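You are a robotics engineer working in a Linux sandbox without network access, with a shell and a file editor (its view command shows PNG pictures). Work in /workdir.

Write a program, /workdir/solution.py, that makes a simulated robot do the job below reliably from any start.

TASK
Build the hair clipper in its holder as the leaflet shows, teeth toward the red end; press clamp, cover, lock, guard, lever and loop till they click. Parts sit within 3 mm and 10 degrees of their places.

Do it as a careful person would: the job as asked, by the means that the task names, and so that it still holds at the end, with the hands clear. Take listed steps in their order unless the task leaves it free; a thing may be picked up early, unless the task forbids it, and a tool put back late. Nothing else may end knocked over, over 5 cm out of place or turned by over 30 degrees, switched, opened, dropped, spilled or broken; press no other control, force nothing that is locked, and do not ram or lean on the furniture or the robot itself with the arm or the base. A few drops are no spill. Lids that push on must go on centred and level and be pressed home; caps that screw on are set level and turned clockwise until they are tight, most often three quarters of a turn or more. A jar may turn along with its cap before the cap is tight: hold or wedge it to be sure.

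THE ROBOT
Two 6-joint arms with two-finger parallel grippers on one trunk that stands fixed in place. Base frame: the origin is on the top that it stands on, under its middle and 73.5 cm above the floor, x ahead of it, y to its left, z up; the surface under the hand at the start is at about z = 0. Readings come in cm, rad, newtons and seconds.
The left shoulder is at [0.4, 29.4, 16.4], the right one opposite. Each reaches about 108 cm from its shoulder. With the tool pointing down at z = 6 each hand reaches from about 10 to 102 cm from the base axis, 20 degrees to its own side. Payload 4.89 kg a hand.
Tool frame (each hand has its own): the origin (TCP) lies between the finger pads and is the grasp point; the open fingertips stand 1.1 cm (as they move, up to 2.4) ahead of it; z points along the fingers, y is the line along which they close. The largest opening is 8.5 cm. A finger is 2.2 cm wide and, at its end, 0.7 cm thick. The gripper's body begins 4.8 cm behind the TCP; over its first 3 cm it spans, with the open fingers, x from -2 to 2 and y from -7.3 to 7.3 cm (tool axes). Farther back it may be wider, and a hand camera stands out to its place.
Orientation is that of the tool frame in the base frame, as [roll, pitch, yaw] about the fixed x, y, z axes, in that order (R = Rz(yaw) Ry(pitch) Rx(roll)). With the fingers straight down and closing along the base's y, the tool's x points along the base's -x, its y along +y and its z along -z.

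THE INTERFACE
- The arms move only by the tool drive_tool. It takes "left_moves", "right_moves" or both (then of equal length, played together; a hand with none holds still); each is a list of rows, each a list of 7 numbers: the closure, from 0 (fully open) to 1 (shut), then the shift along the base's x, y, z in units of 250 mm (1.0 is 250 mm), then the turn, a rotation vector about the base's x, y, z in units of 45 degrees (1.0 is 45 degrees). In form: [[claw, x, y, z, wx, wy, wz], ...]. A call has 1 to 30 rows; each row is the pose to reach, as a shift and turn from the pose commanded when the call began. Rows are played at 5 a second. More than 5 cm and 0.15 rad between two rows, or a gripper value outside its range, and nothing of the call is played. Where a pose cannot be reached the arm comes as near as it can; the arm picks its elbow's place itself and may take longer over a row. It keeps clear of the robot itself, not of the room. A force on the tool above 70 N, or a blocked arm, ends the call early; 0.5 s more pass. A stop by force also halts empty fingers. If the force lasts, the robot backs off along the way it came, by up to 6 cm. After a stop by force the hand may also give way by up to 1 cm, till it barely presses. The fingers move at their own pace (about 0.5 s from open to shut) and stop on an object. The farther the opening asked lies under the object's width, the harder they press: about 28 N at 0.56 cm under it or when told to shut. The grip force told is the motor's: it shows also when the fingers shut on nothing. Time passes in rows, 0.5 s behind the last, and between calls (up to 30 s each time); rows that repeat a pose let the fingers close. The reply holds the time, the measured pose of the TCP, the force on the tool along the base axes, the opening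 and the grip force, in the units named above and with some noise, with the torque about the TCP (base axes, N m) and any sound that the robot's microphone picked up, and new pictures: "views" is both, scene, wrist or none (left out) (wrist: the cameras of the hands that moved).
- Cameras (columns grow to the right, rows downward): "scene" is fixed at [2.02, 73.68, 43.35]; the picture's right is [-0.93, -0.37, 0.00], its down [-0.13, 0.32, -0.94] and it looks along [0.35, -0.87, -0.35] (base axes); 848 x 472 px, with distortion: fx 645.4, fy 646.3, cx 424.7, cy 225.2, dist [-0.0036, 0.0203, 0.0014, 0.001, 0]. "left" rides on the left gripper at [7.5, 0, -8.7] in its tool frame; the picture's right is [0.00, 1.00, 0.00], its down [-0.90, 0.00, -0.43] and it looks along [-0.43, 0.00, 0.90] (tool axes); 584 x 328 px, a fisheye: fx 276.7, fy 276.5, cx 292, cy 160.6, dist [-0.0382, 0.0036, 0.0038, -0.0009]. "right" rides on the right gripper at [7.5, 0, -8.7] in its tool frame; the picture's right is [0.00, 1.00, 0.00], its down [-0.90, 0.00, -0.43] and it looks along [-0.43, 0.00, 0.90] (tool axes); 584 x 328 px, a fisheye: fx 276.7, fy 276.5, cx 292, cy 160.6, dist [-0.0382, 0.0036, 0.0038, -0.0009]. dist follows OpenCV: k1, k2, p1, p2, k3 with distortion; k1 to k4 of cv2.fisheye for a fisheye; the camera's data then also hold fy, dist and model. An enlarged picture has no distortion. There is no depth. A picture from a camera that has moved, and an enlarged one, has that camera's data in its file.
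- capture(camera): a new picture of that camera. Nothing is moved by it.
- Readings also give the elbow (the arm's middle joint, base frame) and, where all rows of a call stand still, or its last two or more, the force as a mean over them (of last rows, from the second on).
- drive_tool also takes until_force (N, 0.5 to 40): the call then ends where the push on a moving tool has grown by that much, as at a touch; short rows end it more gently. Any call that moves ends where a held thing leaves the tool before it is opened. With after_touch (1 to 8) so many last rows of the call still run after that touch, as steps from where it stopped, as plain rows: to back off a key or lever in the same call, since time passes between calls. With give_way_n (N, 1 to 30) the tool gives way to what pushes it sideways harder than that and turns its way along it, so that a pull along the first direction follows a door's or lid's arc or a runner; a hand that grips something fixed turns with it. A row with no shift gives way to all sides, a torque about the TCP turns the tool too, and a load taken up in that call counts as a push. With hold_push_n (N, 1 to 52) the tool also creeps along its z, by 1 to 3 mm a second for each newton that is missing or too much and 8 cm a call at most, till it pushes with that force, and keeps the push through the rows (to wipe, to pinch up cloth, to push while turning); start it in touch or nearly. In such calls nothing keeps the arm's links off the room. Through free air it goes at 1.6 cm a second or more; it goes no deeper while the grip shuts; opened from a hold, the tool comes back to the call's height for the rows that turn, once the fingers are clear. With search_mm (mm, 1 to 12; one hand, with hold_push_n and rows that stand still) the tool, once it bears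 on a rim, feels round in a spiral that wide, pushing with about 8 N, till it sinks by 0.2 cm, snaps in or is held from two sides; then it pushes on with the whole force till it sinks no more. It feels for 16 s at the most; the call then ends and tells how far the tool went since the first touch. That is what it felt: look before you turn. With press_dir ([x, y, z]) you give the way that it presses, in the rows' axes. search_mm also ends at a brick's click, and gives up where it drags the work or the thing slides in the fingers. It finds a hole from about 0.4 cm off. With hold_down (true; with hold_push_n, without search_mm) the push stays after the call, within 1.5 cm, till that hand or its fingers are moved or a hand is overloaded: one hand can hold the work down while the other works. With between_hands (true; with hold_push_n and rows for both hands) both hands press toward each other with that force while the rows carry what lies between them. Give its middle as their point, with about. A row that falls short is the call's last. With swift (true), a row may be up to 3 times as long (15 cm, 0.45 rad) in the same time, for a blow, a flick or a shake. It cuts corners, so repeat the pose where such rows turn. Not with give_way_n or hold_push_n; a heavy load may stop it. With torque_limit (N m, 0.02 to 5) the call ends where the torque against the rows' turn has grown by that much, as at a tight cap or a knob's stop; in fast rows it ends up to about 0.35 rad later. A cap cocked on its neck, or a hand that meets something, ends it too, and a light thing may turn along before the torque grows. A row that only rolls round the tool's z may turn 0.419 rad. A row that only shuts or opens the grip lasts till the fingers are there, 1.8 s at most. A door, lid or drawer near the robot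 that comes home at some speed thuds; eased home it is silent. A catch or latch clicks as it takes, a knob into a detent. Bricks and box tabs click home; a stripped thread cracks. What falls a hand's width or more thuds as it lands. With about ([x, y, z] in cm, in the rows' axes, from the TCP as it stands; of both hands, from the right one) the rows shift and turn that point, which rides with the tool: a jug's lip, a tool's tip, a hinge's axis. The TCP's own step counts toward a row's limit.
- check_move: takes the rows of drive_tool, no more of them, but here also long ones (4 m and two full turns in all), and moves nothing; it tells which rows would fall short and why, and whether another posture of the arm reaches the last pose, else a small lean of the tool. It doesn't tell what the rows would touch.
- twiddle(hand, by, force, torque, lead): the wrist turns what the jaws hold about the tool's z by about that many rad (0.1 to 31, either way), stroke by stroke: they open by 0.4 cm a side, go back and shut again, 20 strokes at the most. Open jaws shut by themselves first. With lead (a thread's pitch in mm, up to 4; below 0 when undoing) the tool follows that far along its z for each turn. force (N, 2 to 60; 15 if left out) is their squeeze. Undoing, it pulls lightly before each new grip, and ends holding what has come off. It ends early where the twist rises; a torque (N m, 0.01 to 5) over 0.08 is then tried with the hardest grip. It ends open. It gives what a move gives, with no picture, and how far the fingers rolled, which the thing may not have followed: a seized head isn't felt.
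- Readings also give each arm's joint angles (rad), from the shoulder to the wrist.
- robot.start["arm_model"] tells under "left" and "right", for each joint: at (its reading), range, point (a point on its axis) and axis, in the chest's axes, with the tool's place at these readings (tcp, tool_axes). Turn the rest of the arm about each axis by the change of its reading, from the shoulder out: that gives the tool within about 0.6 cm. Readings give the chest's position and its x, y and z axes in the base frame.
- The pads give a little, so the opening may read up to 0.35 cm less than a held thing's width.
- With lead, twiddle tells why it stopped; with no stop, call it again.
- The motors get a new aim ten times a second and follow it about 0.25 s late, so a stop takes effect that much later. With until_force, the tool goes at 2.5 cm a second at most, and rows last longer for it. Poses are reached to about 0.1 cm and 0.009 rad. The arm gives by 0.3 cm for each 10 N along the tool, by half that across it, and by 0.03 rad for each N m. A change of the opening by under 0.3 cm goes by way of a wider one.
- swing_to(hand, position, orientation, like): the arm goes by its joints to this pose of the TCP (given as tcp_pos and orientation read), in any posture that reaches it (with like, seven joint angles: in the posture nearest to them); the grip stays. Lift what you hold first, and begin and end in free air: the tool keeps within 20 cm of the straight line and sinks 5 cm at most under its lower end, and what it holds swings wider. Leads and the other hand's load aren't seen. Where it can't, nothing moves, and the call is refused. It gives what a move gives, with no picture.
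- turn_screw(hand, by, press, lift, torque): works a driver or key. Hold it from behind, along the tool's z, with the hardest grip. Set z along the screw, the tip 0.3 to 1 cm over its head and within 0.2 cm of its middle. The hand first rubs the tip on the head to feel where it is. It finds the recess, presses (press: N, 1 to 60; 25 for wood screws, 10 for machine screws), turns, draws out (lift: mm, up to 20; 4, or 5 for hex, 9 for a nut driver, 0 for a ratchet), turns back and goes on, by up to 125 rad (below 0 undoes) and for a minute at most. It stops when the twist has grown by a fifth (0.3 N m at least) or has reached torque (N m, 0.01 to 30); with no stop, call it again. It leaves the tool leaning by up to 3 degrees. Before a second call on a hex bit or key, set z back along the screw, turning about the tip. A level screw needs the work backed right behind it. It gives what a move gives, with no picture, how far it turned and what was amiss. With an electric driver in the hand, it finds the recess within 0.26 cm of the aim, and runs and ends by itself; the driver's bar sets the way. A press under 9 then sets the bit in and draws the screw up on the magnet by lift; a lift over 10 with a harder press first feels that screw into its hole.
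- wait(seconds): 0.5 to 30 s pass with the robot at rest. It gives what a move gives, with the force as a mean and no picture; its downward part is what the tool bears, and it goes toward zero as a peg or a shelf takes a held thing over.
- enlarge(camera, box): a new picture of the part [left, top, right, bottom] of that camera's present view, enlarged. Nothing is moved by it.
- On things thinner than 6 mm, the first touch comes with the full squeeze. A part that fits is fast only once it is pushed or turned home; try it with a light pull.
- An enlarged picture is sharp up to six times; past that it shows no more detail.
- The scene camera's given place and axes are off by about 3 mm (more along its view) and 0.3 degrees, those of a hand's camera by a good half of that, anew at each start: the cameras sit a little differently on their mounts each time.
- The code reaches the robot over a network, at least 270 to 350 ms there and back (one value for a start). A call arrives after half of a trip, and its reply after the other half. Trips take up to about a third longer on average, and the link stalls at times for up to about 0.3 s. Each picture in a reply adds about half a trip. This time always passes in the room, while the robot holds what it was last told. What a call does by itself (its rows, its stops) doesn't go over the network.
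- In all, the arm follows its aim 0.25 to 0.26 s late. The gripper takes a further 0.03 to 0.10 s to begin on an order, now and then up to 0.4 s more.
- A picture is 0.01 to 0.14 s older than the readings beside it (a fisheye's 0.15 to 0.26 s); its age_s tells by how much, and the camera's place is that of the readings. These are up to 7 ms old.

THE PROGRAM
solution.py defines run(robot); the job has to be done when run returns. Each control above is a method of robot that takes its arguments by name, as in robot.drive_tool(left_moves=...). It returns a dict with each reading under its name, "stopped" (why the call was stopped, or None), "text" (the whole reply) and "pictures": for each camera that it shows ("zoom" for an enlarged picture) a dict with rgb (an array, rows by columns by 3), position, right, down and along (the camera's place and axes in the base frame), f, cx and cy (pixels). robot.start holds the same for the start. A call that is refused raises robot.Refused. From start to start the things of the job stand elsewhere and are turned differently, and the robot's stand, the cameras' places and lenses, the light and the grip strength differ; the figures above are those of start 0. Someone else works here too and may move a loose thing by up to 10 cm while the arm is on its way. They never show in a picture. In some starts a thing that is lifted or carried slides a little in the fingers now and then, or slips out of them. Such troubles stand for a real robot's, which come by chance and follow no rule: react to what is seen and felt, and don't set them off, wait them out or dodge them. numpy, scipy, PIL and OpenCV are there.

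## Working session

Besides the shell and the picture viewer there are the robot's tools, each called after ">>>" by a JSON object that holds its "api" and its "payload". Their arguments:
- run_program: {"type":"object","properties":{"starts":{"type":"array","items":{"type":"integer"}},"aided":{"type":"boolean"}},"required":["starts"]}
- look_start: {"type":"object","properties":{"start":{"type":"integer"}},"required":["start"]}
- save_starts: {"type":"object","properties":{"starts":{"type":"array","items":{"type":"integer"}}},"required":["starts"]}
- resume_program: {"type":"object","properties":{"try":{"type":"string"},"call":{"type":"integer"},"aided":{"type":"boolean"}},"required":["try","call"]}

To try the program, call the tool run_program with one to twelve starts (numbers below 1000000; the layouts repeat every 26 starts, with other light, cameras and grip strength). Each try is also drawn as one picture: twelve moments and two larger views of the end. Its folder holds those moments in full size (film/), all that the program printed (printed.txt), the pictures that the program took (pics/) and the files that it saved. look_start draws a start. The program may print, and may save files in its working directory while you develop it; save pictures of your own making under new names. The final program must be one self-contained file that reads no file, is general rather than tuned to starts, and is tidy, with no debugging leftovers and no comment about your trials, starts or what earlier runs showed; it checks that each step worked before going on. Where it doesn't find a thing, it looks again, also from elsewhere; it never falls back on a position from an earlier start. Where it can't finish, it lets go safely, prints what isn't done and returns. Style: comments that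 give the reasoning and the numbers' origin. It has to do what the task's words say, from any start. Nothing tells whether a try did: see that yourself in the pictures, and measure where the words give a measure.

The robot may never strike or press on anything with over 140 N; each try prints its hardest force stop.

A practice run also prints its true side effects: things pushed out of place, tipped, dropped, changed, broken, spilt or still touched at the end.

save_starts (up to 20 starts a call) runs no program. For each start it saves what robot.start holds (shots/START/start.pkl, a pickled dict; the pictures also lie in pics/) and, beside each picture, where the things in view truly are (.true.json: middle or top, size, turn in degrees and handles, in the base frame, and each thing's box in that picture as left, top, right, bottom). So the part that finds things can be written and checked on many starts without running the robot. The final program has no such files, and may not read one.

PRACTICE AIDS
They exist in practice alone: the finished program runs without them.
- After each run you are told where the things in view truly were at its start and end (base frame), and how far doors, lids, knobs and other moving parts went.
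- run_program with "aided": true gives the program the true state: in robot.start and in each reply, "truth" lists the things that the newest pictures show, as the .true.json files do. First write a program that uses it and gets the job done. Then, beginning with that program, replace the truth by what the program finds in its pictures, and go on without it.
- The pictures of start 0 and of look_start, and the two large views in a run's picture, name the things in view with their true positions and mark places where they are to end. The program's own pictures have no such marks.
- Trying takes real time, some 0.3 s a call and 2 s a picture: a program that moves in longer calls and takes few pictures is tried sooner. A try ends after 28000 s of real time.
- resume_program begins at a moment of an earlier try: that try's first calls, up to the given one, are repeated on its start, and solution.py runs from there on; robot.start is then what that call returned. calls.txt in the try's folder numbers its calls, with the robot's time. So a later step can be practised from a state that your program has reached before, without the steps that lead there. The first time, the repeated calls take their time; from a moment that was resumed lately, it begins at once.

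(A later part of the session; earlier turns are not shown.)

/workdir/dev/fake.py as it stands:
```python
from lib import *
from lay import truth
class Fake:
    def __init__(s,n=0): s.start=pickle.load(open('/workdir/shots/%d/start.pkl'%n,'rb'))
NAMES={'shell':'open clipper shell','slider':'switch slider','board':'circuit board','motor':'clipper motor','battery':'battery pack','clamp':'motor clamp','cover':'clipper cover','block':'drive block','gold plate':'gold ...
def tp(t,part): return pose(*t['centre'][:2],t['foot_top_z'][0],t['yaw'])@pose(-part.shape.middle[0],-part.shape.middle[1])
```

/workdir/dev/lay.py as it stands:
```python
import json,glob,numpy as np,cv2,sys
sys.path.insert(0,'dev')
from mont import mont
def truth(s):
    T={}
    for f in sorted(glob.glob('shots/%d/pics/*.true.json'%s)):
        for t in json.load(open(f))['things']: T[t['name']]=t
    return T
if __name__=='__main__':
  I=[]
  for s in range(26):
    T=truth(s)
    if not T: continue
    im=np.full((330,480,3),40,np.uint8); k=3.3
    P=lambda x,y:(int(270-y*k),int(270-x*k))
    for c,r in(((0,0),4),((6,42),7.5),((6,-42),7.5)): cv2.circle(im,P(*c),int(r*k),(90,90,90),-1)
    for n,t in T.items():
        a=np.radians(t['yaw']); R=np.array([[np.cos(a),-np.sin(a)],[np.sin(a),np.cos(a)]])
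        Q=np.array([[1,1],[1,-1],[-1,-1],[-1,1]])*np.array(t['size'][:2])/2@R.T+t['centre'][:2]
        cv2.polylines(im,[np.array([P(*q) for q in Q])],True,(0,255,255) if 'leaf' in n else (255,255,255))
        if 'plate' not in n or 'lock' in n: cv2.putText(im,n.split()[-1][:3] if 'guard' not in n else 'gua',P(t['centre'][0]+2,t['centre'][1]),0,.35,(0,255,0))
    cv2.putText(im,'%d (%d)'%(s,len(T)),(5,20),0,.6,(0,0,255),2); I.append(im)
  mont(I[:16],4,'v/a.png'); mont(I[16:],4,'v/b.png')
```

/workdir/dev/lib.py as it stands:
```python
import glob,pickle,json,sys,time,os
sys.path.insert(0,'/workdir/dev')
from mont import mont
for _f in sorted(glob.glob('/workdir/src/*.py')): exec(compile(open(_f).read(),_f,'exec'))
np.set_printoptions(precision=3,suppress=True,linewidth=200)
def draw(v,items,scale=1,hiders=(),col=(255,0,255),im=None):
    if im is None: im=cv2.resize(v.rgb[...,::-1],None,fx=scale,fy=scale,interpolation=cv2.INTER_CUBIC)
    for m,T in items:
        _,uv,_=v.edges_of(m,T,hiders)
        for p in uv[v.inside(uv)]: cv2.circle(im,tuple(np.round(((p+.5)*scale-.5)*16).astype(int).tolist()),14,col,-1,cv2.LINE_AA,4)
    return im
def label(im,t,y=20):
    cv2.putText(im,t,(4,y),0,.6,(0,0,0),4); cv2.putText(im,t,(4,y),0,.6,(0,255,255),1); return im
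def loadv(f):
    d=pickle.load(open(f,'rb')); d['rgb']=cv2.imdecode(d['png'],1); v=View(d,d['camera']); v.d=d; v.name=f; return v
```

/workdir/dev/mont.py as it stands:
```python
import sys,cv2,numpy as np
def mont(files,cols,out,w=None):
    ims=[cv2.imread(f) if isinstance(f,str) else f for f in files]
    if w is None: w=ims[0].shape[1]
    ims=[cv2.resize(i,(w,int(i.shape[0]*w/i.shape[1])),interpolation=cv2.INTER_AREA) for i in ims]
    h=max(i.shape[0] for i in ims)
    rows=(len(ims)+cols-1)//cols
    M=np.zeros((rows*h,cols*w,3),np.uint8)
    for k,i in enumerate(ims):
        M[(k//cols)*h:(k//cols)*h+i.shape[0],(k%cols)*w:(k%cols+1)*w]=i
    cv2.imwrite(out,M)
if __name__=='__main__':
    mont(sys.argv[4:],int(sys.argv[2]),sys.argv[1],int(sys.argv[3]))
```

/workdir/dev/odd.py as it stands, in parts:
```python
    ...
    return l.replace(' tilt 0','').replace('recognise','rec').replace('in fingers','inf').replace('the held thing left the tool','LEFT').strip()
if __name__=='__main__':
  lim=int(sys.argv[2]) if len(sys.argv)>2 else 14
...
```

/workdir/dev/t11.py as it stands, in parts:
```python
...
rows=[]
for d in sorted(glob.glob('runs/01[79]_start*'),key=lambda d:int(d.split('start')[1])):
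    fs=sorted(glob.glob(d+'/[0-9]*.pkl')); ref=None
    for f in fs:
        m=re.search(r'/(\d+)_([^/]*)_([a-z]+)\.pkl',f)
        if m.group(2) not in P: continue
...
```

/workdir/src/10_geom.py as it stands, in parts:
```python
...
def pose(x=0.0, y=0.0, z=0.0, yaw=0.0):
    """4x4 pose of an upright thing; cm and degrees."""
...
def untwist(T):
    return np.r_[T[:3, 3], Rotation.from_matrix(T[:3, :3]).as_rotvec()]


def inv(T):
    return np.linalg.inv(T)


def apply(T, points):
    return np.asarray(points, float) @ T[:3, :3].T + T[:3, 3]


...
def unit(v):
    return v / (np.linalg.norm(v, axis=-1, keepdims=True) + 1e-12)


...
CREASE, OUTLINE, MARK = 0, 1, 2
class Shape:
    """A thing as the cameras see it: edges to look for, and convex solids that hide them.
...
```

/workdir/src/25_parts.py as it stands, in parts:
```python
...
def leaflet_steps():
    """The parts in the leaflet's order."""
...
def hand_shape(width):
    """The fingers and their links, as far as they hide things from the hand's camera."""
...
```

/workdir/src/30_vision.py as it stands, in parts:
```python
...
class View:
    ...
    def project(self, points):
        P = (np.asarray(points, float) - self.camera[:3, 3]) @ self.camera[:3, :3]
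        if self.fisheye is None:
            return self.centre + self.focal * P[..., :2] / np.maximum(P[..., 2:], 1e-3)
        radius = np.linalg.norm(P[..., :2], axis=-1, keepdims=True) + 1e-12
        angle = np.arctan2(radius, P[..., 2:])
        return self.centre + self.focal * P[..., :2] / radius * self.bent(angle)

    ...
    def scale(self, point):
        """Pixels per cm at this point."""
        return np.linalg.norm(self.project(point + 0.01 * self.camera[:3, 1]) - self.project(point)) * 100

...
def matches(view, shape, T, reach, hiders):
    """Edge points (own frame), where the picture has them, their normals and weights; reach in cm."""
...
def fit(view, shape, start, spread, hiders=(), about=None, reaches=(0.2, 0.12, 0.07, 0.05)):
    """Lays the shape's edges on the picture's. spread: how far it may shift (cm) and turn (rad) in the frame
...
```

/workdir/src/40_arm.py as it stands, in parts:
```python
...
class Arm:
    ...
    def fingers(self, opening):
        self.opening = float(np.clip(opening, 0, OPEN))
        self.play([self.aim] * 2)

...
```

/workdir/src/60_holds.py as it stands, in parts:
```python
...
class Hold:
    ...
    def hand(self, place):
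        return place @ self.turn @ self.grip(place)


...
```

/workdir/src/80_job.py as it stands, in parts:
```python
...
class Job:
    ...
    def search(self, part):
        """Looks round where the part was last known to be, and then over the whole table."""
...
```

```bash
cd /workdir && for s in 5 6 7 8 9 10 11 12 13 14 15 16; do echo "# $s"; dev/lg 019_start$s motor 200 | sed -n '2,/^== battery/p' | grep -v -E 'recognise|==' | cut -c1-120; done; python3 dev/mont.py v/a.png 4 400 runs/019_start8/*motor_insert.jpg runs/019_start8/*motor_seated.jpg runs/019_start10/*motor_seated.jpg runs/019_start11/*motor_seated.jpg runs/019_start9/*motor_seated.jpg runs/019_start8/*motor_grasp.jpg runs/019_start14/*motor_seated.jpg
```

```text
# 5
 grasp ('left', False, 0, 0) w 2.41 [ 0. -0.004 -0.007 -0.002 -0. -0.003]
 in fingers [0.01 0.06 0. 0. 0. 0.01] q 0.79 w 2.41
 [282 123] TOUCH [0.8, -0.4, 0.7] 2.41
 lower True off [ 0.02 -0.02 0.45] F [ 0.8 -0.4 0.7] w 2.41
 seated [ 0.024 -0.089 0. -0.001 -0.014 -0.008] 0.73 shell [-1.194 0.046 0.002]
 truth in seat [-0.06 -0.11 0.03] yaw -1 tilt 0 [3.4, 5.2]
# 6
 grasp ('left', False, 0, 0) w 2.43 [ 0.062 0.029 -0.007 -0.001 -0.002 0.005]
 in fingers [-0.03 -0.01 0. -0. 0. -0.01] q 0.80 w 2.43
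 [285 119] TOUCH [0.8, -0.5, 0.4] 2.43
 lower True off [-0.02 -0.06 0.45] F [ 0.8 -0.5 0.4] w 2.43
 seated [ 0.018 -0.012 0. -0.003 -0.015 -0.003] 0.74 shell [-1.311 0.05 0.002]
 truth in seat [0.04 0.01 0.03] yaw -0 tilt 0 [3.4, 5.2]
# 7
 grasp ('right', False, 0, 0) w 2.36 [-0.01 0.039 -0.087 0.002 0.002 -0.009]
 in fingers [ 0.01 -0.05 0. -0. 0. 0. ] q 0.83 w 2.36
 [329 139] TOUCH [-0.5, 0.9, 1.0] 2.36
 lower True off [0.02 0.01 0.35] F [-0.5 0.9 1. ] w 2.36
 seated [-0. 0.014 0. -0.002 -0.002 -0.001] 0.77 shell [-1.18 0.066 0.001]
 truth in seat [-0.09 0.07 0.04] yaw -0 tilt 0 [3.4, 5.2]
# 8
 grasp ('left', False, 0, 0) w 2.34 [-0.073 -0.04 -0.047 0.002 0.002 0.002]
 in fingers [-0. 0.07 0. 0. 0. 0. ] q 0.80 w 2.34
 [299 129] TOUCH [-0.7, -0.2, -0.1] 2.34
 lower True off [-0.08 0.06 0.52] F [-0.7 -0.2 -0.1] w 2.34
 seated [-0.013 0.054 0. -0.001 0.005 0.007] 0.42 shell [-1.164 -0.051 0. ]
 truth in seat [-0.2 -0.01 0.23] yaw 0 tilt 11 [3.3, 5.7]
# 9
 grasp ('right', False, 0, 0) w 2.33 [-0.012 -0.045 -0.017 -0.004 0.002 0.007]
 in fingers [-0.05 0.1 0. 0. -0. -0. ] q 0.79 w 2.33
 [314 132] TOUCH [-0.9, -0.8, 0.7] 2.33
 lower True off [ 0.03 -0.04 0.46] F [-0.9 -0.8 0.7] w 2.33
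 seated [ 0.084 -0.045 0. -0. -0.017 0.001] 0.72 shell [-1.196 0.058 0. ]
 truth in seat [ 0.05 -0.09 0.03] yaw -0 tilt 0 [3.4, 5.2]
# 10
 grasp ('right', False, 0, 0) w 2.39 [ 0.034 0.044 -0.086 0.004 -0.005 0.008]
 in fingers [ 0.01 -0. 0. 0. -0. -0. ] q 0.81 w 2.39
 [355 156] TOUCH [0.8, 0.2, -0.5] 2.39
 lower True off [-0.12 -0.04 0.49] F [ 0.8 0.2 -0.5] w 2.39
 seated [-0.006 -0.047 0. 0.001 -0.002 -0.021] 0.41 shell [-1.195 -0.055 0.002]
 truth in seat [-0.15 -0.04 0.22] yaw -0 tilt 11 [3.3, 5.7]
# 11
 grasp ('left', True, 0, 45) w 4.4 None
 grasp ('left', False, 0, 45) w 2.38 [ 0.002 0.002 0.033 -0.004 0.005 -0.005]
 [320 158] TOUCH [-1.0, -0.2, 0.5] 2.38
 moved aside [19.885 -5.836]
 grasp ('left', False, 0, 0) w 2.4 [ 0.008 0.017 -0.017 0.002 0.002 0.011]
 in fingers [ 0.01 0. -0. -0. -0. -0. ] q 0.80 w 2.4
 [346 177] TOUCH [0.1, 0.3, -0.5] 2.4
 lower True off [ 0.08 -0.07 0.49] F [ 0.1 0.3 -0.5] w 2.4
 seated [-0.083 0.067 0. 0.001 -0.007 0.016] 0.32 shell [-1.33 -0.01 -0.007]
 truth in seat [ 0.02 -0.14 0.33] yaw -3 tilt 11 [3.4, 5.8]
# 12
 grasp ('left', False, 0, 0) w 2.4 [-0.015 0.006 -0.007 0.004 -0.004 -0.002]
 in fingers [ 0.01 0.01 -0. 0. -0. 0.01] q 0.83 w 2.4
 [298 134] TOUCH [0.5, 0.5, 0.3] 2.4
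 lower True off [-0.08 -0.03 0.48] F [0.5 0.5 0.3] w 2.4
 seated [ 0.014 0.001 0. 0.002 -0.012 -0.025] 0.33 shell [-1.304 0.05 -0. ]
 truth in seat [-0.06 -0.09 0.23] yaw 0 tilt 11 [3.3, 5.7]
# 13
 grasp ('left', False, 0, 0) w 2.35 [-0.005 0.014 -0.047 -0.002 0.004 -0.007]
 in fingers [-0.02 -0.01 -0. 0. -0. 0.01] q 0.80 w 2.35
 [289 137] TOUCH [-0.6, -0.3, -0.5] 2.35
 lower True off [-0.01 0.02 0.41] F [-0.6 -0.3 -0.5] w 2.35
 seated [ 0.073 0.059 0. -0.001 -0.012 0.009] 0.73 shell [-1.296 -0.001 -0. ]
 truth in seat [0.03 0.09 0.03] yaw 0 tilt 0 [3.4, 5.2]
# 14
 [260 107] right hand would fall short: row 1 (row 1: the arm would meet the robot's body; short by 0.7 cm and 0.0 rad; 
 [279 113] right hand would fall short: row 1 (row 1: the arm would meet the robot's body; short by 2.6 cm and 0.0 rad; 
 grasp ('right', True, 0, 45) w 3.2 [-0.007 0.032 -0.019 -0.005 -0.003 -0.001]
 [306 126] TOUCH [-0.1, 0.1, 0.4] 3.2
 moved aside [14.162 24.117]
 grasp ('right', False, 0, 0) w 2.41 [-0.039 0.024 -0.007 -0.002 0.005 -0.002]
 in fingers [ 0.03 0.04 -0. -0. -0. 0.01] q 0.77 w 2.41
 [344 142] TOUCH [0.1, 0.2, 0.0] 2.41
 lower True off [ 0.1 -0.01 0.53] F [0.1 0.2 0. ] w 2.41
 seated [-0.058 -0.031 0. 0.003 -0.01 -0.02 ] 0.31 shell [-1.202 -0.017 -0.002]
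 truth in seat [ 0.05 -0. 0.33] yaw -1 tilt 11 [3.4, 5.8]
# 15
 grasp ('left', False, 0, 0) w 2.38 [ 0.048 0.016 0.003 -0.004 0.002 0.007]
 in fingers [-0.07 0.02 0. 0. 0. 0. ] q 0.73 w 2.38
 [288 125] TOUCH [-0.2, -0.6, 0.6] 2.38
 lower True off [ 0.02 -0.06 0.48] F [-0.2 -0.6 0.6] w 2.38
 seated [ 0.031 -0.003 0. -0.001 -0.016 -0.008] 0.69 shell [-1.227 -0.044 0.001]
 truth in seat [-0.02 0.01 0.03] yaw -1 tilt 0 [3.4, 5.2]
# 16
 grasp ('left', False, 180, 0) w 2.4 [-0.031 0.025 0.073 0.002 -0.002 -0.001]
 in fingers [-0.05 -0. -0. 0. 0. 0. ] q 0.80 w 2.4
 [323 146] TOUCH [0.3, -0.2, 0.4] 2.4
 lower True off [-0.03 -0.07 0.54] F [ 0.3 -0.2 0.4] w 2.4
 seated [-0.059 -0.059 0. 0.001 0.011 -0.005] 0.79 shell [-1.306 0.008 0. ]
 truth in seat [ 0.04 -0.08 0.02] yaw -0 tilt 0 [3.4, 5.2]
```

View /workdir/v/a.png

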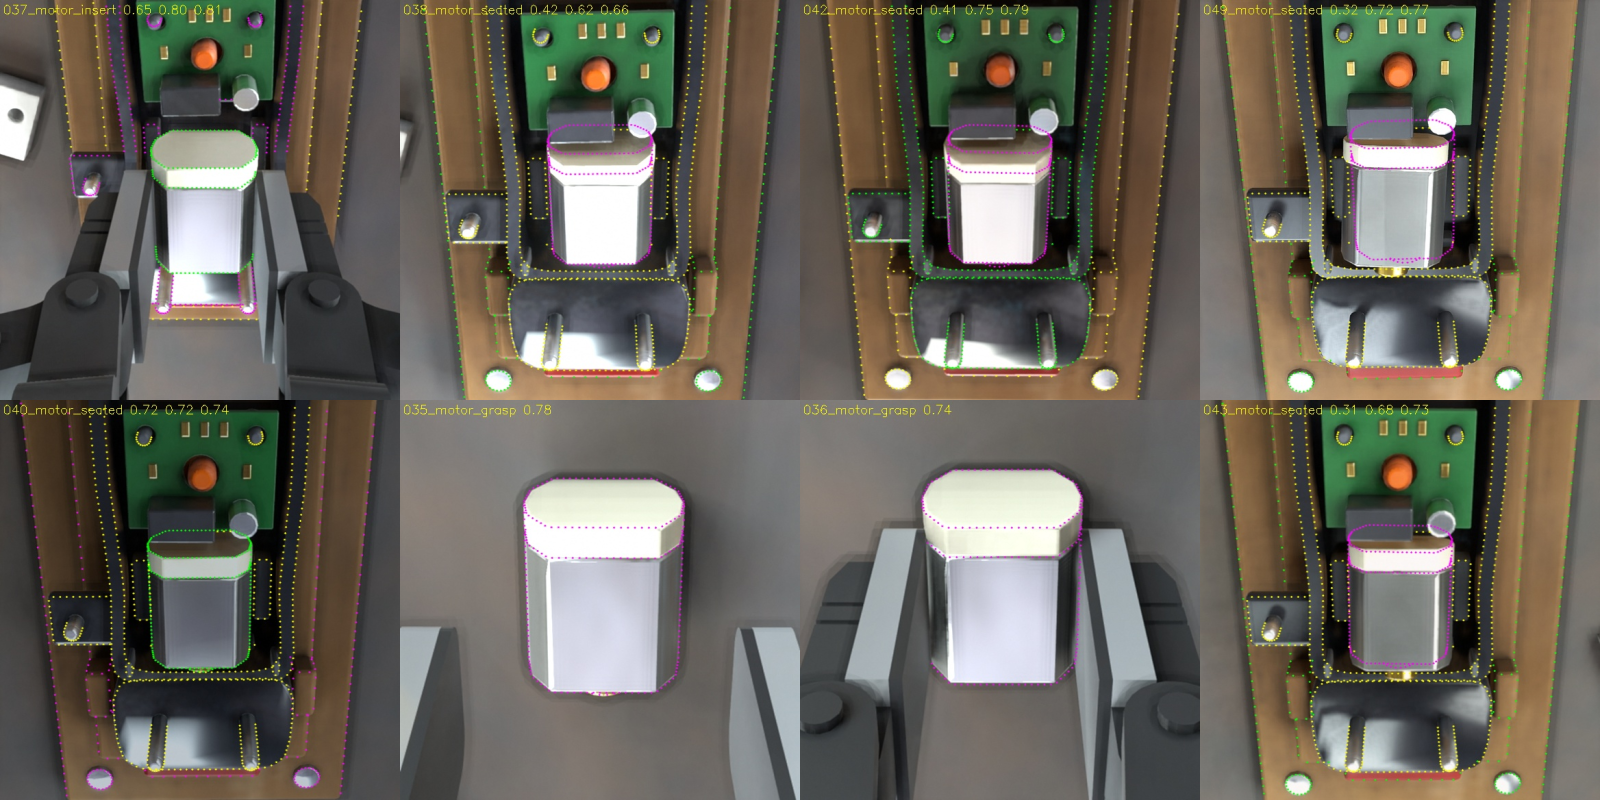

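```bash
cd /workdir && cat >> src/30_vision.py <<'E'


def imprint(view, shape, T, hiders):
    """The shape's clear edges just as this enlarged picture has them. That holds from this viewpoint only, but it
    is free of the model's errors, which would else pass for a slide of the part in the fingers."""
    points, pixels, normals, weight = matches(view, shape, T, 0.06, hiders)
    clear, camera = weight > 0.7, inv(T) @ view.camera
    depth = apply(inv(camera), points[clear])[:, 2:]
    copy = Shape(shape.spacing)
    copy.points = apply(camera, np.c_[(pixels[clear] - view.centre) / view.focal * depth, depth])
    copy.tangents = normals[clear, ::-1] * [1, -1] @ camera[:3, :2].T
    copy.n1 = copy.n2 = unit(camera[:3, 3] - copy.points)
    copy.radius, copy.kind = np.zeros(len(depth)), np.full(len(depth), MARK)
    return copy
E
cat > dev/t12.py <<'E'
from fake import *
import re,collections
P={p.name.replace(' ','-'):p for p in leaflet_steps()}
def pairs(pat):
  for d in sorted(glob.glob('runs/'+pat),key=lambda d:int(d.split('start')[1])):
    fs=sorted(glob.glob(d+'/[0-9]*.pkl')); ref=None
    for f in fs:
        m=re.search(r'/(\d+)_([^/]*)_([a-z]+)\.pkl',f)
        if m.group(2) not in P: continue
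        p=P[m.group(2)]
        if m.group(3)=='grasp': ref=f
        elif m.group(3)=='insert' and ref:
            R,I=loadv(ref),loadv(f); ref=None
            T=[i for i in R.d['items'] if i[0]==p.name][0][1]
            tr=apply(inv(I.d['hand']),I.d['truth'][NAMES[p.name]]['centre'])-apply(inv(R.d['hand']),R.d['truth'][NAMES[p.name]]['centre'])
            yield p,R,I,T,tr
if __name__=='__main__':
  res=collections.defaultdict(list)
  for p,R,I,T,tr in pairs('01[79]_start*'):
    hs=hand_shape(R.d['width']); im=imprint(R,p.shape,T,[(hs,R.d['hand'])]); held=inv(R.d['hand'])@T; hand=I.d['hand']
    about=hand@pose(*apply(held,p.shape.middle))
    A,q0=fit(I,im,hand@held,[.02,.1,.02,0,0,.01],[],about,(.12,.07,.05))
    B,q1=fit(I,im,hand@held,[.1,.1,.3,0.01,.1,.01],[],about,(.12,.07,.05))
    u=untwist(inv(about)@B@inv(hand@held)@about); a=untwist(inv(about)@A@inv(hand@held)@about)
    res[p.name].append((q0,q1,*u[[0,2,4]],*a[:2],len(im.points)))
    if q0<.7 or np.abs(tr).max()>.17: print(I.name[5:],'q0 %.2f q1 %.2f'%(q0,q1),u.round(2),'true',tr.round(1))
  for n,r in res.items():
    r=np.array(r); print(n.ljust(12),len(r),'q0 min %.2f med %.2f'%(r[:,0].min(),np.median(r[:,0])),'gain max %.2f'%(r[:,1]-r[:,0]).max(),'free x,z,pitch mean',r[:,2:5].mean(0).round(2),'sd',r[:,2:5].std(0).round(2),'null xy sd',r[:,5:7].std(0).round(3),'n',int(r[:,7].min()))
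E
python3 dev/t12.py
```

```text
017_start1/027_slider_insert.pkl q0 0.67 q1 0.75 [ 0.   -0.03  0.03  0.   -0.04 -0.  ] true [-0. -0. -0.]
017_start1/052_cover_insert.pkl q0 0.68 q1 0.75 [ 0.06  0.02  0.01  0.    0.01 -0.  ] true [ 0.  -0.1 -0.1]
017_start1/062_gold-plate_insert.pkl q0 0.61 q1 0.53 [-0.03 -0.04  0.03 -0.   -0.07  0.  ] true [ 0.  -0.   0.1]
017_start3/031_slider_insert.pkl q0 0.48 q1 0.84 [ 0.06 -0.03  0.06  0.    0.01  0.  ] true [-0.1 -0.  -0. ]
017_start3/041_motor_insert.pkl q0 0.70 q1 0.79 [ 0.05  0.03  0.06  0.   -0.    0.  ] true [-0.  -0.   0.1]
017_start3/046_battery_insert.pkl q0 0.57 q1 0.84 [ 0.06 -0.02  0.04  0.   -0.    0.  ] true [-0.1 -0.  -0. ]
017_start3/076_lock_insert.pkl q0 0.65 q1 0.69 [ 0.01  0.02 -0.06  0.    0.04 -0.  ] true [ 0.   0.1 -0. ]
017_start3/081_guard_insert.pkl q0 0.70 q1 0.73 [-0.    0.02  0.03 -0.   -0.06  0.  ] true [-0.  0. -0.]
019_start5/022_shell_insert.pkl q0 0.66 q1 0.67 [-0.02  0.11 -0.01  0.    0.   -0.  ] true [-0.1  0.1  0. ]
019_start5/027_slider_insert.pkl q0 0.50 q1 0.84 [-0.05  0.08 -0.12 -0.   -0.   -0.  ] true [ 0.   0.  -0.1]
019_start5/047_clamp_insert.pkl q0 0.66 q1 0.67 [-0.01  0.02 -0.1  -0.    0.04  0.  ] true [0. 0. 0.]
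019_start5/062_cover_insert.pkl q0 0.62 q1 0.71 [-0.05  0.06  0.01  0.    0.02  0.  ] true [ 0.  -0.1  0. ]
019_start6/022_shell_insert.pkl q0 0.70 q1 0.71 [ 0.02  0.08  0.04  0.    0.01 -0.  ] true [0.1 0.1 0.1]
019_start7/054_cover_insert.pkl q0 0.62 q1 0.66 [-0.04 -0.02  0.02 -0.    0.01 -0.  ] true [-0.  -0.  -0.1]
019_start7/074_lock_insert.pkl q0 0.58 q1 0.79 [ 0.07 -0.04 -0.23  0.    0.12 -0.  ] true [ 0.  -0.  -0.1]
019_start7/081_lock_insert.pkl q0 0.57 q1 0.80 [-0.01  0.01 -0.08  0.   -0.   -0.  ] true [ 0.  -0.1 -0. ]
019_start7/088_lock_insert.pkl q0 0.59 q1 0.83 [ 0.05 -0.03 -0.17 -0.   -0.03  0.  ] true [-0.1 -0.  -0. ]
019_start7/095_lock_insert.pkl q0 0.52 q1 0.79 [ 0.04 -0.03 -0.13 -0.   -0.03 -0.  ] true [ 0.   0.1 -0. ]
019_start7/109_lock_insert.pkl q0 0.70 q1 0.80 [ 0.01  0.04 -0.08 -0.   -0.01 -0.  ] true [-0.1 -0.  -0. ]
019_start8/066_cover_insert.pkl q0 0.66 q1 0.69 [-0.02  0.05  0.04 -0.   -0.    0.  ] true [-0.   0.1  0. ]
019_start8/074_block_insert.pkl q0 0.18 q1 0.93 [-0.01  0.03 -0.26  0.    0.03 -0.  ] true [ 0.   0.1 -0.4]
019_start8/089_lock_insert.pkl q0 0.57 q1 0.87 [ 0.08  0.08 -0.13  0.   -0.08 -0.  ] true [ 0.  0. -0.]
019_start8/095_guard_insert.pkl q0 0.63 q1 0.62 [ 0.03  0.01 -0.02 -0.   -0.01 -0.  ] true [ 0.   0.  -0.1]
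019_start8/100_lever_insert.pkl q0 0.39 q1 0.69 [ 0.07  0.03  0.11 -0.   -0.    0.01] true [ 0.2 -0.   0. ]
019_start9/022_shell_insert.pkl q0 0.66 q1 0.67 [0.03 0.01 0.05 0.   0.   0.  ] true [-0.  0.  0.]
019_start9/027_slider_insert.pkl q0 0.65 q1 0.67 [-0.02 -0.    0.    0.   -0.04  0.  ] true [ 0. -0. -0.]
019_start9/044_battery_insert.pkl q0 0.59 q1 0.90 [-0.07  0.05 -0.01  0.    0.   -0.  ] true [-0. -0. -0.]
019_start9/089_loop_insert.pkl q0 0.65 q1 0.73 [-0.03  0.   -0.07 -0.   -0.01 -0.  ] true [-0.  0.  0.]
019_start10/046_battery_insert.pkl q0 0.68 q1 0.84 [ 0.05  0.03 -0.03  0.    0.04  0.  ] true [-0.   0.1 -0.1]
019_start11/053_battery_insert.pkl q0 0.50 q1 0.80 [ 0.05 -0.03  0.04 -0.   -0.    0.  ] true [ 0.  0. -0.]
019_start12/050_clamp_insert.pkl q0 0.69 q1 0.74 [-0.02  0.04  0.05  0.   -0.04 -0.  ] true [-0.   0.1  0.1]
019_start12/086_lock_insert.pkl q0 0.31 q1 0.52 [ 0.01 -0.02  0.06  0.    0.02 -0.  ] true [0.1 0.  0.1]
019_start13/072_lock_insert.pkl q0 0.46 q1 0.71 [ 0.04  0.    0.01 -0.   -0.08  0.  ] true [ 0. -0. -0.]
019_start14/085_lock_insert.pkl q0 0.51 q1 0.63 [ 0.01  0.   -0.08  0.    0.04 -0.  ] true [ 0.  0. -0.]
019_start16/050_battery_insert.pkl q0 0.58 q1 0.72 [-0.04 -0.02  0.1   0.   -0.    0.  ] true [-0. -0.  0.]
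019_start16/060_cover_insert.pkl q0 0.67 q1 0.75 [-0.04  0.11  0.06  0.01  0.    0.  ] true [ 0.  0. -0.]
019_start16/093_lever_insert.pkl q0 0.18 q1 0.26 [-0.03  0.01 -0.13 -0.   -0.    0.  ] true [ 0.1  0.  -0. ]
shell        16 q0 min 0.66 med 0.78 gain max 0.02 free x,z,pitch mean [0.   0.01 0.  ] sd [0.02 0.02 0.  ] null xy sd [0.021 0.035] n 582
slider       16 q0 min 0.48 med 0.80 gain max 0.36 free x,z,pitch mean [-0.    0.   -0.01] sd [0.03 0.05 0.02] null xy sd [0.014 0.028] n 67
board        16 q0 min 0.78 med 0.83 gain max 0.01 free x,z,pitch mean [-0.01  0.01  0.  ] sd [0.02 0.02 0.  ] null xy sd [0.019 0.018] n 205
motor        16 q0 min 0.70 med 0.79 gain max 0.09 free x,z,pitch mean [-0.01  0.01  0.  ] sd [0.03 0.03 0.  ] null xy sd [0.023 0.044] n 137
battery      15 q0 min 0.50 med 0.77 gain max 0.31 free x,z,pitch mean [ 0.    0.03 -0.  ] sd [0.03 0.04 0.02] null xy sd [0.008 0.029] n 63
clamp        16 q0 min 0.66 med 0.81 gain max 0.05 free x,z,pitch mean [-0. -0. -0.] sd [0.03 0.04 0.02] null xy sd [0.02 0.03] n 114
cover        13 q0 min 0.62 med 0.70 gain max 0.09 free x,z,pitch mean [-0.01  0.02  0.  ] sd [0.03 0.03 0.  ] null xy sd [0.013 0.036] n 175
block        13 q0 min 0.18 med 0.90 gain max 0.74 free x,z,pitch mean [-0.01 -0.    0.  ] sd [0.03 0.08 0.01] null xy sd [0.022 0.032] n 173
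gold plate   13 q0 min 0.61 med 0.83 gain max 0.02 free x,z,pitch mean [-0.   -0.01 -0.01] sd [0.02 0.03 0.02] null xy sd [0.016 0.019] n 126
steel plate  12 q0 min 0.71 med 0.87 gain max 0.03 free x,z,pitch mean [ 0.   -0.02 -0.  ] sd [0.02 0.02 0.  ] null xy sd [0.015 0.022] n 135
lock         18 q0 min 0.31 med 0.67 gain max 0.30 free x,z,pitch mean [ 0.02 -0.06 -0.  ] sd [0.03 0.07 0.04] null xy sd [0.012 0.027] n 29
guard        9 q0 min 0.63 med 0.79 gain max 0.05 free x,z,pitch mean [ 0.    0.   -0.01] sd [0.03 0.02 0.02] null xy sd [0.017 0.038] n 288
lever        9 q0 min 0.18 med 0.74 gain max 0.30 free x,z,pitch mean [-0.    0.01  0.02] sd [0.03 0.08 0.02] null xy sd [0.024 0.043] n 154
loop         12 q0 min 0.65 med 0.83 gain max 0.08 free x,z,pitch mean [-0.    0.01 -0.  ] sd [0.02 0.03 0.  ] null xy sd [0.022 0.032] n 160
```

```bash
cd /workdir && python3 dev/mont.py v/a.png 4 400 runs/019_start16/09[234]*.jpg runs/019_start8/099*.jpg runs/019_start8/100*.jpg runs/019_start16/08[789]*.jpg; dev/lg 019_start16 lever | head -12;  dev/lg 019_start8 lever | head -8
```

```text
== lever t 664 call 357 cpu 65
 recognise True q [0.75 0.52 0.47] at [25.0, 22.6, 0.6] err [-0. -0.] 1 tilt 0
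 grasp ('left', False, 0, 0) w 4.0 [ 0.031 -0.01 -0.032 -0. -0.004 0.001]
 in fingers [ 0.27 0.02 0. -0. 0. 0.01] q 0.75 w 4.0
 [696 377] heard: snap TOUCH [-0.4, -1.5, -0.3] 4.0
 lower True off [-0.04 -0.09 0.01] F [-0.4 -1.5 -0.3] w 4.0
 seated [-0. 0.004 0. -0.008 0.003 0.006] 0.80 shell [-1.314 0.072 -0.01 ]
 truth in seat [-0.03 -0.07 0.12] yaw 0 tilt 0 [4.2, 5.3]
== loop t 700 call 381 cpu 66
 recognise True q [0.79 0.79 0.55] at [20.7, 29.1, 0.5] err [0.1 0. ] -0 tilt 0
 grasp ('right', False, 180, 0) w 1.98 [-0.005 0.031 -0.065 0.006 -0.002 0.004]
 in fingers [ 0.04 -0.01 -0. -0. 0. 0.01] q 0.76 w 1.98
== lever t 843 call 429 cpu 75
 recognise True q [0.8 0.8 0.52] at [34.3, 24.8, 0.6] err [ 0.1 -0. ] -1 tilt 0
 grasp ('left', False, 0, 0) w 4.01 [ 0.001 -0.072 -0.057 -0.005 -0.002 0.004]
 in fingers [ 0.16 0.01 -0. -0. 0. 0.01] q 0.68 w 4.01
 [874 449] heard: snap TOUCH [-1.2, -0.5, -0.4] 4.01
 lower True off [ 0.11 -0.05 0.02] F [-1.2 -0.5 -0.4] w 4.01
 seated [ 0.076 0.005 0. -0.01 0.001 -0.001] 0.78 shell [-1.256 -0.035 0. ]
 truth in seat [ 0.1 -0.09 0.13] yaw 0 tilt 0 [4.2, 5.3]
```

View /workdir/v/a.png

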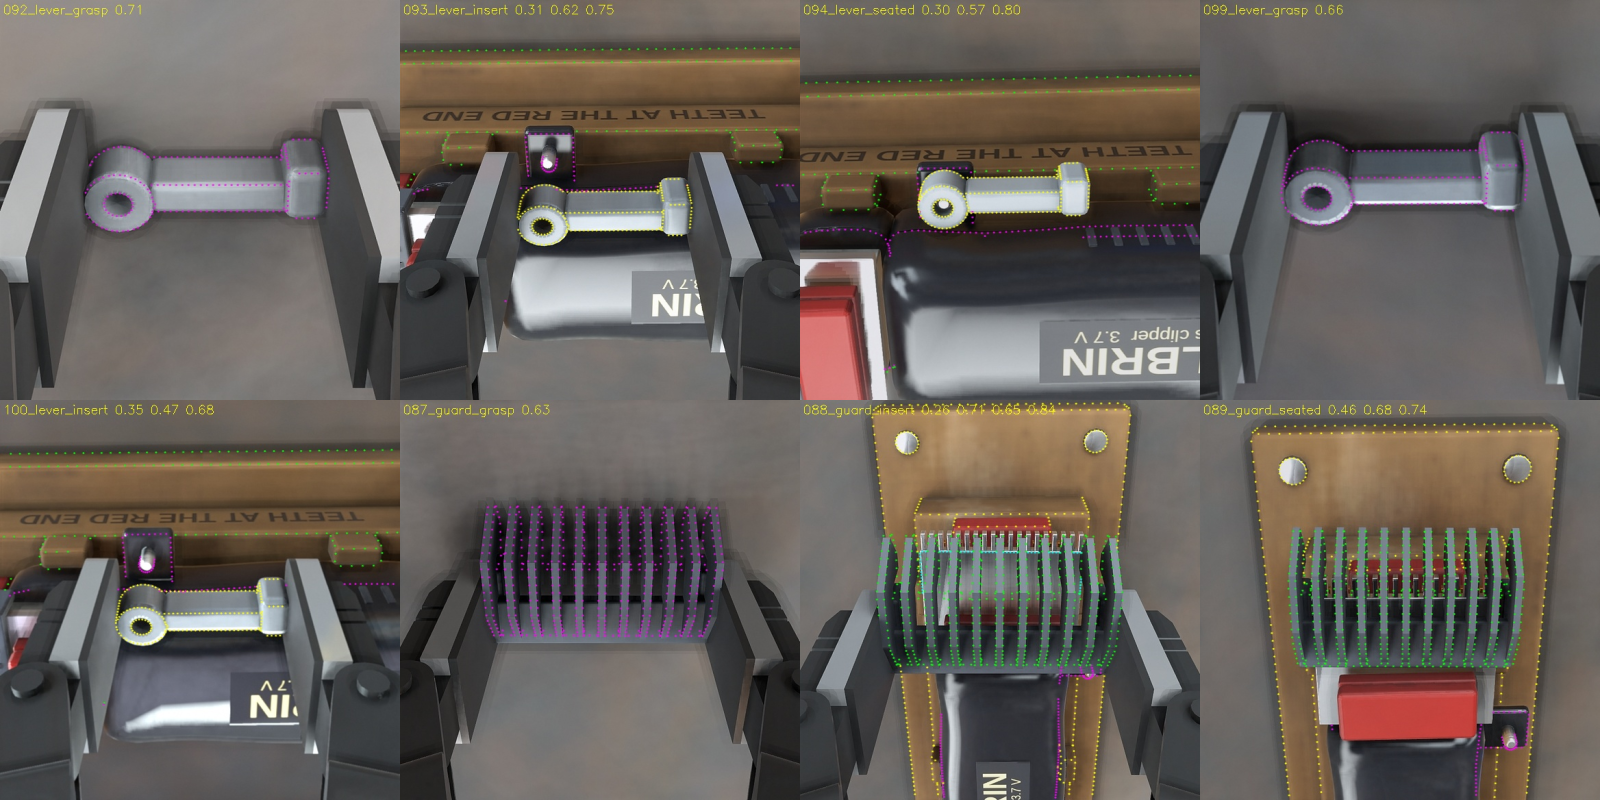

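```bash
cd /workdir && cat > dev/t13.py <<'E'
from fake import *
P={p.name.replace(' ','-'):p for p in leaflet_steps()}
ims=[]
for f in sys.argv[2:]:
    v=loadv(f); name=f.split('/')[-1].split('_')[1]; p=P[name]
    its=[i for i in v.d['items'] if i[0]==p.name]; T=its[0][1]
    t=v.d['truth'][NAMES[p.name]]
    c=v.project(apply(T,p.shape.middle)); r=int(v.scale(apply(T,p.shape.middle))*(p.shape.reach+.2))
    k=int(sys.argv[1])/(2*r)
    g=lambda im:(255*np.clip(im/max(60,np.percentile(im,99)),0,1)**.7).astype(np.uint8)
    base=cv2.resize(g(v.rgb[...,::-1].astype(float)),None,fx=k,fy=k,interpolation=cv2.INTER_CUBIC)
    im=draw(v,[(p.shape,T)],k,[(hand_shape(v.d['width']),v.d['hand'])],im=base.copy())
    for x in (base,im):
        ims.append(label(cv2.warpAffine(x,np.c_[np.eye(2),-(c-r)*k],(int(sys.argv[1]),)*2),f[9:-4]+' %.2f'%its[0][2]))
    print(f,(inv(T)[:3,:3]@(t['centre']-apply(T,p.shape.middle))).round(2),t['size'],(p.high-p.low).round(2))
mont(ims,4,'v/a.png')
E
ls runs/019_start{9,14,15}/*guard*pkl; python3 dev/t13.py 440 runs/019_start16/08[67]_guard_grasp.pkl runs/019_start15/*guard_grasp.pkl runs/019_start14/*guard_recognise.pkl runs/019_start9/*guard_recognise.pkl
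```

```text
runs/019_start14/087_guard_recognise.pkl
runs/019_start14/088_guard_grasp.pkl
runs/019_start14/089_guard_grasp.pkl
runs/019_start14/090_guard_insert.pkl
runs/019_start14/091_guard_seated.pkl
runs/019_start14/state_guard.pkl
runs/019_start15/077_guard_recognise.pkl
runs/019_start15/078_guard_grasp.pkl
runs/019_start15/079_guard_grasp.pkl
runs/019_start15/080_guard_insert.pkl
runs/019_start15/081_guard_seated.pkl
runs/019_start15/state_guard.pkl
runs/019_start9/076_guard_recognise.pkl
runs/019_start9/077_guard_grasp.pkl
runs/019_start9/078_guard_grasp.pkl
runs/019_start9/079_guard_insert.pkl
runs/019_start9/080_guard_seated.pkl
runs/019_start9/state_guard.pkl
runs/019_start16/086_guard_grasp.pkl [0.15 0.03 0.06] [3.5, 5.3, 1.7] [3.49 5.25 1.67]
runs/019_start16/087_guard_grasp.pkl [0.04 0.04 0.06] [3.5, 5.3, 1.7] [3.49 5.25 1.67]
runs/019_start15/078_guard_grasp.pkl [-0.14 -0.05  0.06] [3.5, 5.3, 1.7] [3.49 5.25 1.67]
runs/019_start15/079_guard_grasp.pkl [-0.18  0.01  0.06] [3.5, 5.3, 1.7] [3.49 5.25 1.67]
runs/019_start14/087_guard_recognise.pkl [0.08 0.61 0.07] [3.5, 5.3, 1.7] [3.49 5.25 1.67]
runs/019_start9/076_guard_recognise.pkl [ 0.1  -0.02  0.06] [3.5, 5.3, 1.7] [3.49 5.25 1.67]
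```

View /workdir/v/a.png

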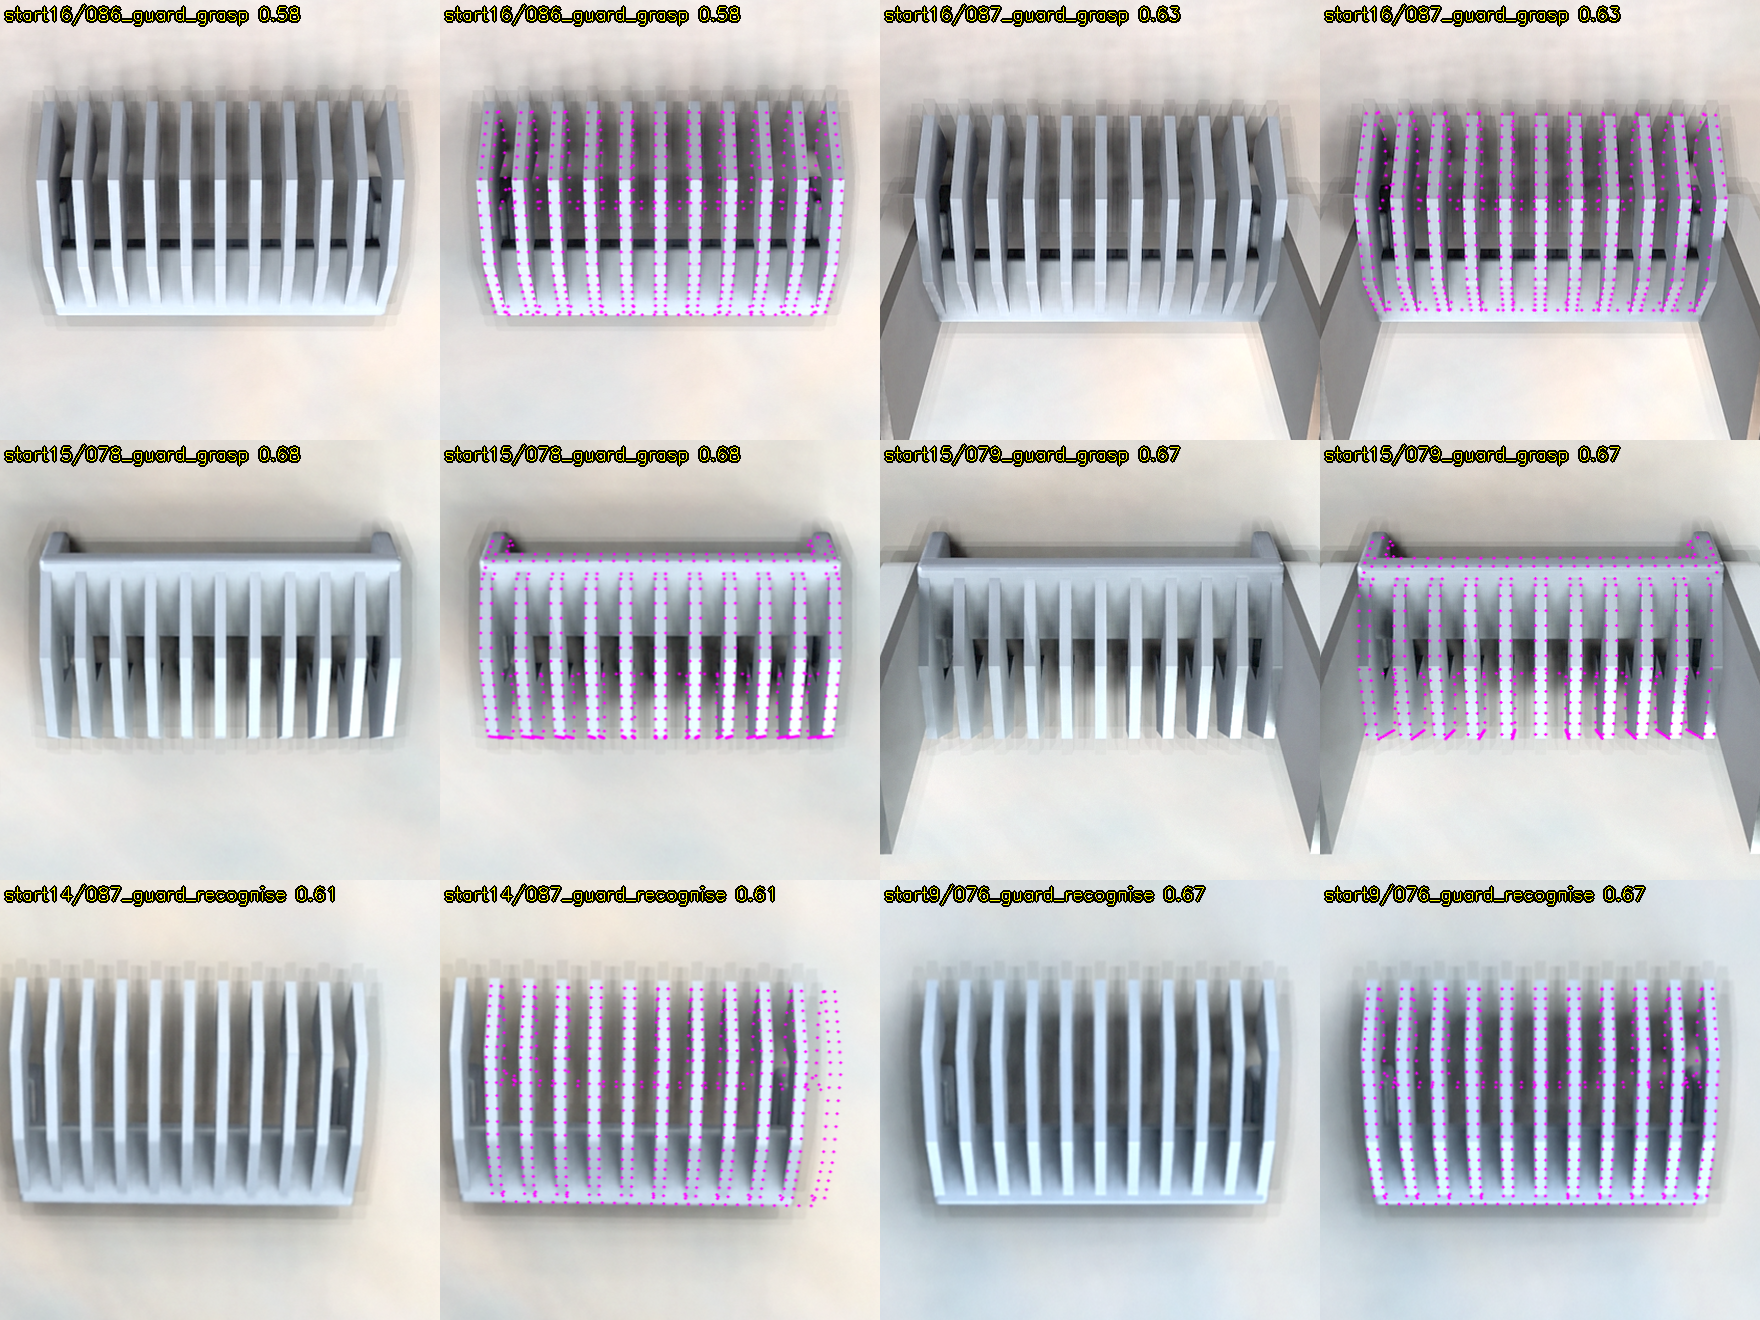

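```bash
cd /workdir && cat dev/fit3.py | cut -c1-220; python3 dev/t13.py 440 runs/019_start10/*clamp_grasp.pkl runs/019_start14/*clamp_recognise.pkl runs/019_start7/072_lock_grasp.pkl runs/019_start5/*cover_recognise.pkl 2>&1 | tail -12; ls runs/019_start[56]/*cover*pkl
```

```text
import sys;sys.path.insert(0,'dev')
from eng import *
import fit_shell as fs
src=open('dev/fit_holder.py').read(); exec(src[src.index('def holder'):src.index('v=vs[[')])
ML=twist(np.array([0.002,0.094,-0.174,2.87e-3,2.93e-3,-2.718e-3]))
def ld(f,M):
    d=pickle.load(open(f,'rb')); G=d['camera']@inv(M)
    return V(dict(rgb=cv2.imdecode(d['png'],1),f=d['f'],cx=d['cx'],cy=d['cy'],position=G[:3,3],right=G[:3,0],down=G[:3,1],along=G[:3,2]))
hv=[ld(f,ML) for f in sorted(glob.glob('runs/012_start0/00[5-8]_cal.pkl'))]
HP=pickle.load(open('dev/holder2.par','rb'))
for k in('h0','h1','rh','eh','sh','sz'): HP[k]+=.02
HM=holder(HP)
par=pickle.load(open('dev/shell.par','rb'))
zs=['rim','hz','pz','pz2','qz','tz','tpz','lz','lpz','floor']+[k+'_4' for k in fs.RIBS]
for k in zs: par[k]+=.2
par.update(L0=.002,L1=.094,L2=-.174,L3=.00287,L4=.00293,L5=-.0027,hx=35.0,hy=-9.51,ha=-89.9,X2=35.,Y2=-8.29,A2=-90.)
vs=load('runs/007_start0/shell*.pkl')+[ld(f,ML) for f in glob.glob('runs/012_start0/009_shell_find.pkl')]
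pf=lambda p:pose(p['X'],p['Y'],0,p['A']); cf=['L%d'%i for i in range(6)]
items=[(fs.shell,pf,vs,'L'),(lambda p:HM,lambda p:pose(p['hx'],p['hy'],0,p['ha']),hv,'L')]
base=['X','Y','A','hx','hy','ha']+cf
par=bundle(items,par,base,ranges=(8,6))
fr=[k for k in par if k not in base+['qx','floor','X2','Y2','A2'] and not(k[1:]=='_2' and fs.RIBS[k[0]][2]<0)]
par=bundle(items,par,base+fr,ranges=(6,4))
pickle.dump(par,open('dev/shell2.par','wb'))
print({k:round(float(par[k]),4) for k in par if '_' not in k and not(k[0] in 'onH' and k[1:].isdigit())})
for k in fs.RIBS: print(k,[round(float(par[k+'_'+str(i)]),2) for i in range(5)])
print(fs.moved(fs.OUT,par,'o').round(2).tolist(),fs.moved(fs.INN,par,'n').round(2).tolist(),fs.moved(fs.HEAD,par,'H').round(2).tolist(),sep='\n')
runs/019_start10/049_clamp_grasp.pkl [ 0.06 -0.02 -0.01] [1.2, 3.2, 1.6] [1.2  3.15 1.62]
runs/019_start10/050_clamp_grasp.pkl [ 0.03 -0.04 -0.01] [1.2, 3.2, 1.6] [1.2  3.15 1.62]
runs/019_start14/049_clamp_recognise.pkl [ 0.03 -0.03 -0.01] [1.2, 3.2, 1.6] [1.2  3.15 1.62]
runs/019_start14/052_clamp_recognise.pkl [ 0.08 -0.06 -0.01] [1.2, 3.2, 1.6] [1.2  3.15 1.62]
runs/019_start7/072_lock_grasp.pkl [ 0.13 -0.    0.01] [1.4, 3.4, 1.0] [1.4  3.4  0.98]
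runs/019_start5/049_cover_recognise.pkl [-0.04  0.49  0.02] [13.0, 4.6, 2.0] [12.9   4.54  1.96]
runs/019_start5/059_cover_recognise.pkl [-0.01  0.05  0.02] [13.0, 4.6, 2.0] [12.9   4.54  1.96]
runs/019_start5/049_cover_recognise.pkl
runs/019_start5/050_cover_sight.pkl
runs/019_start5/051_cover_sight.pkl
runs/019_start5/052_cover_sight.pkl
runs/019_start5/053_cover_sight.pkl
runs/019_start5/054_cover_sight.pkl
runs/019_start5/055_cover_sight.pkl
runs/019_start5/056_cover_sight.pkl
runs/019_start5/057_cover_sight.pkl
runs/019_start5/058_cover_sight.pkl
runs/019_start5/059_cover_recognise.pkl
runs/019_start5/060_cover_grasp.pkl
runs/019_start5/061_cover_grasp.pkl
runs/019_start5/062_cover_insert.pkl
runs/019_start5/063_cover_seated.pkl
runs/019_start5/state_cover.pkl
runs/019_start6/049_cover_recognise.pkl
runs/019_start6/state_cover.pkl
```

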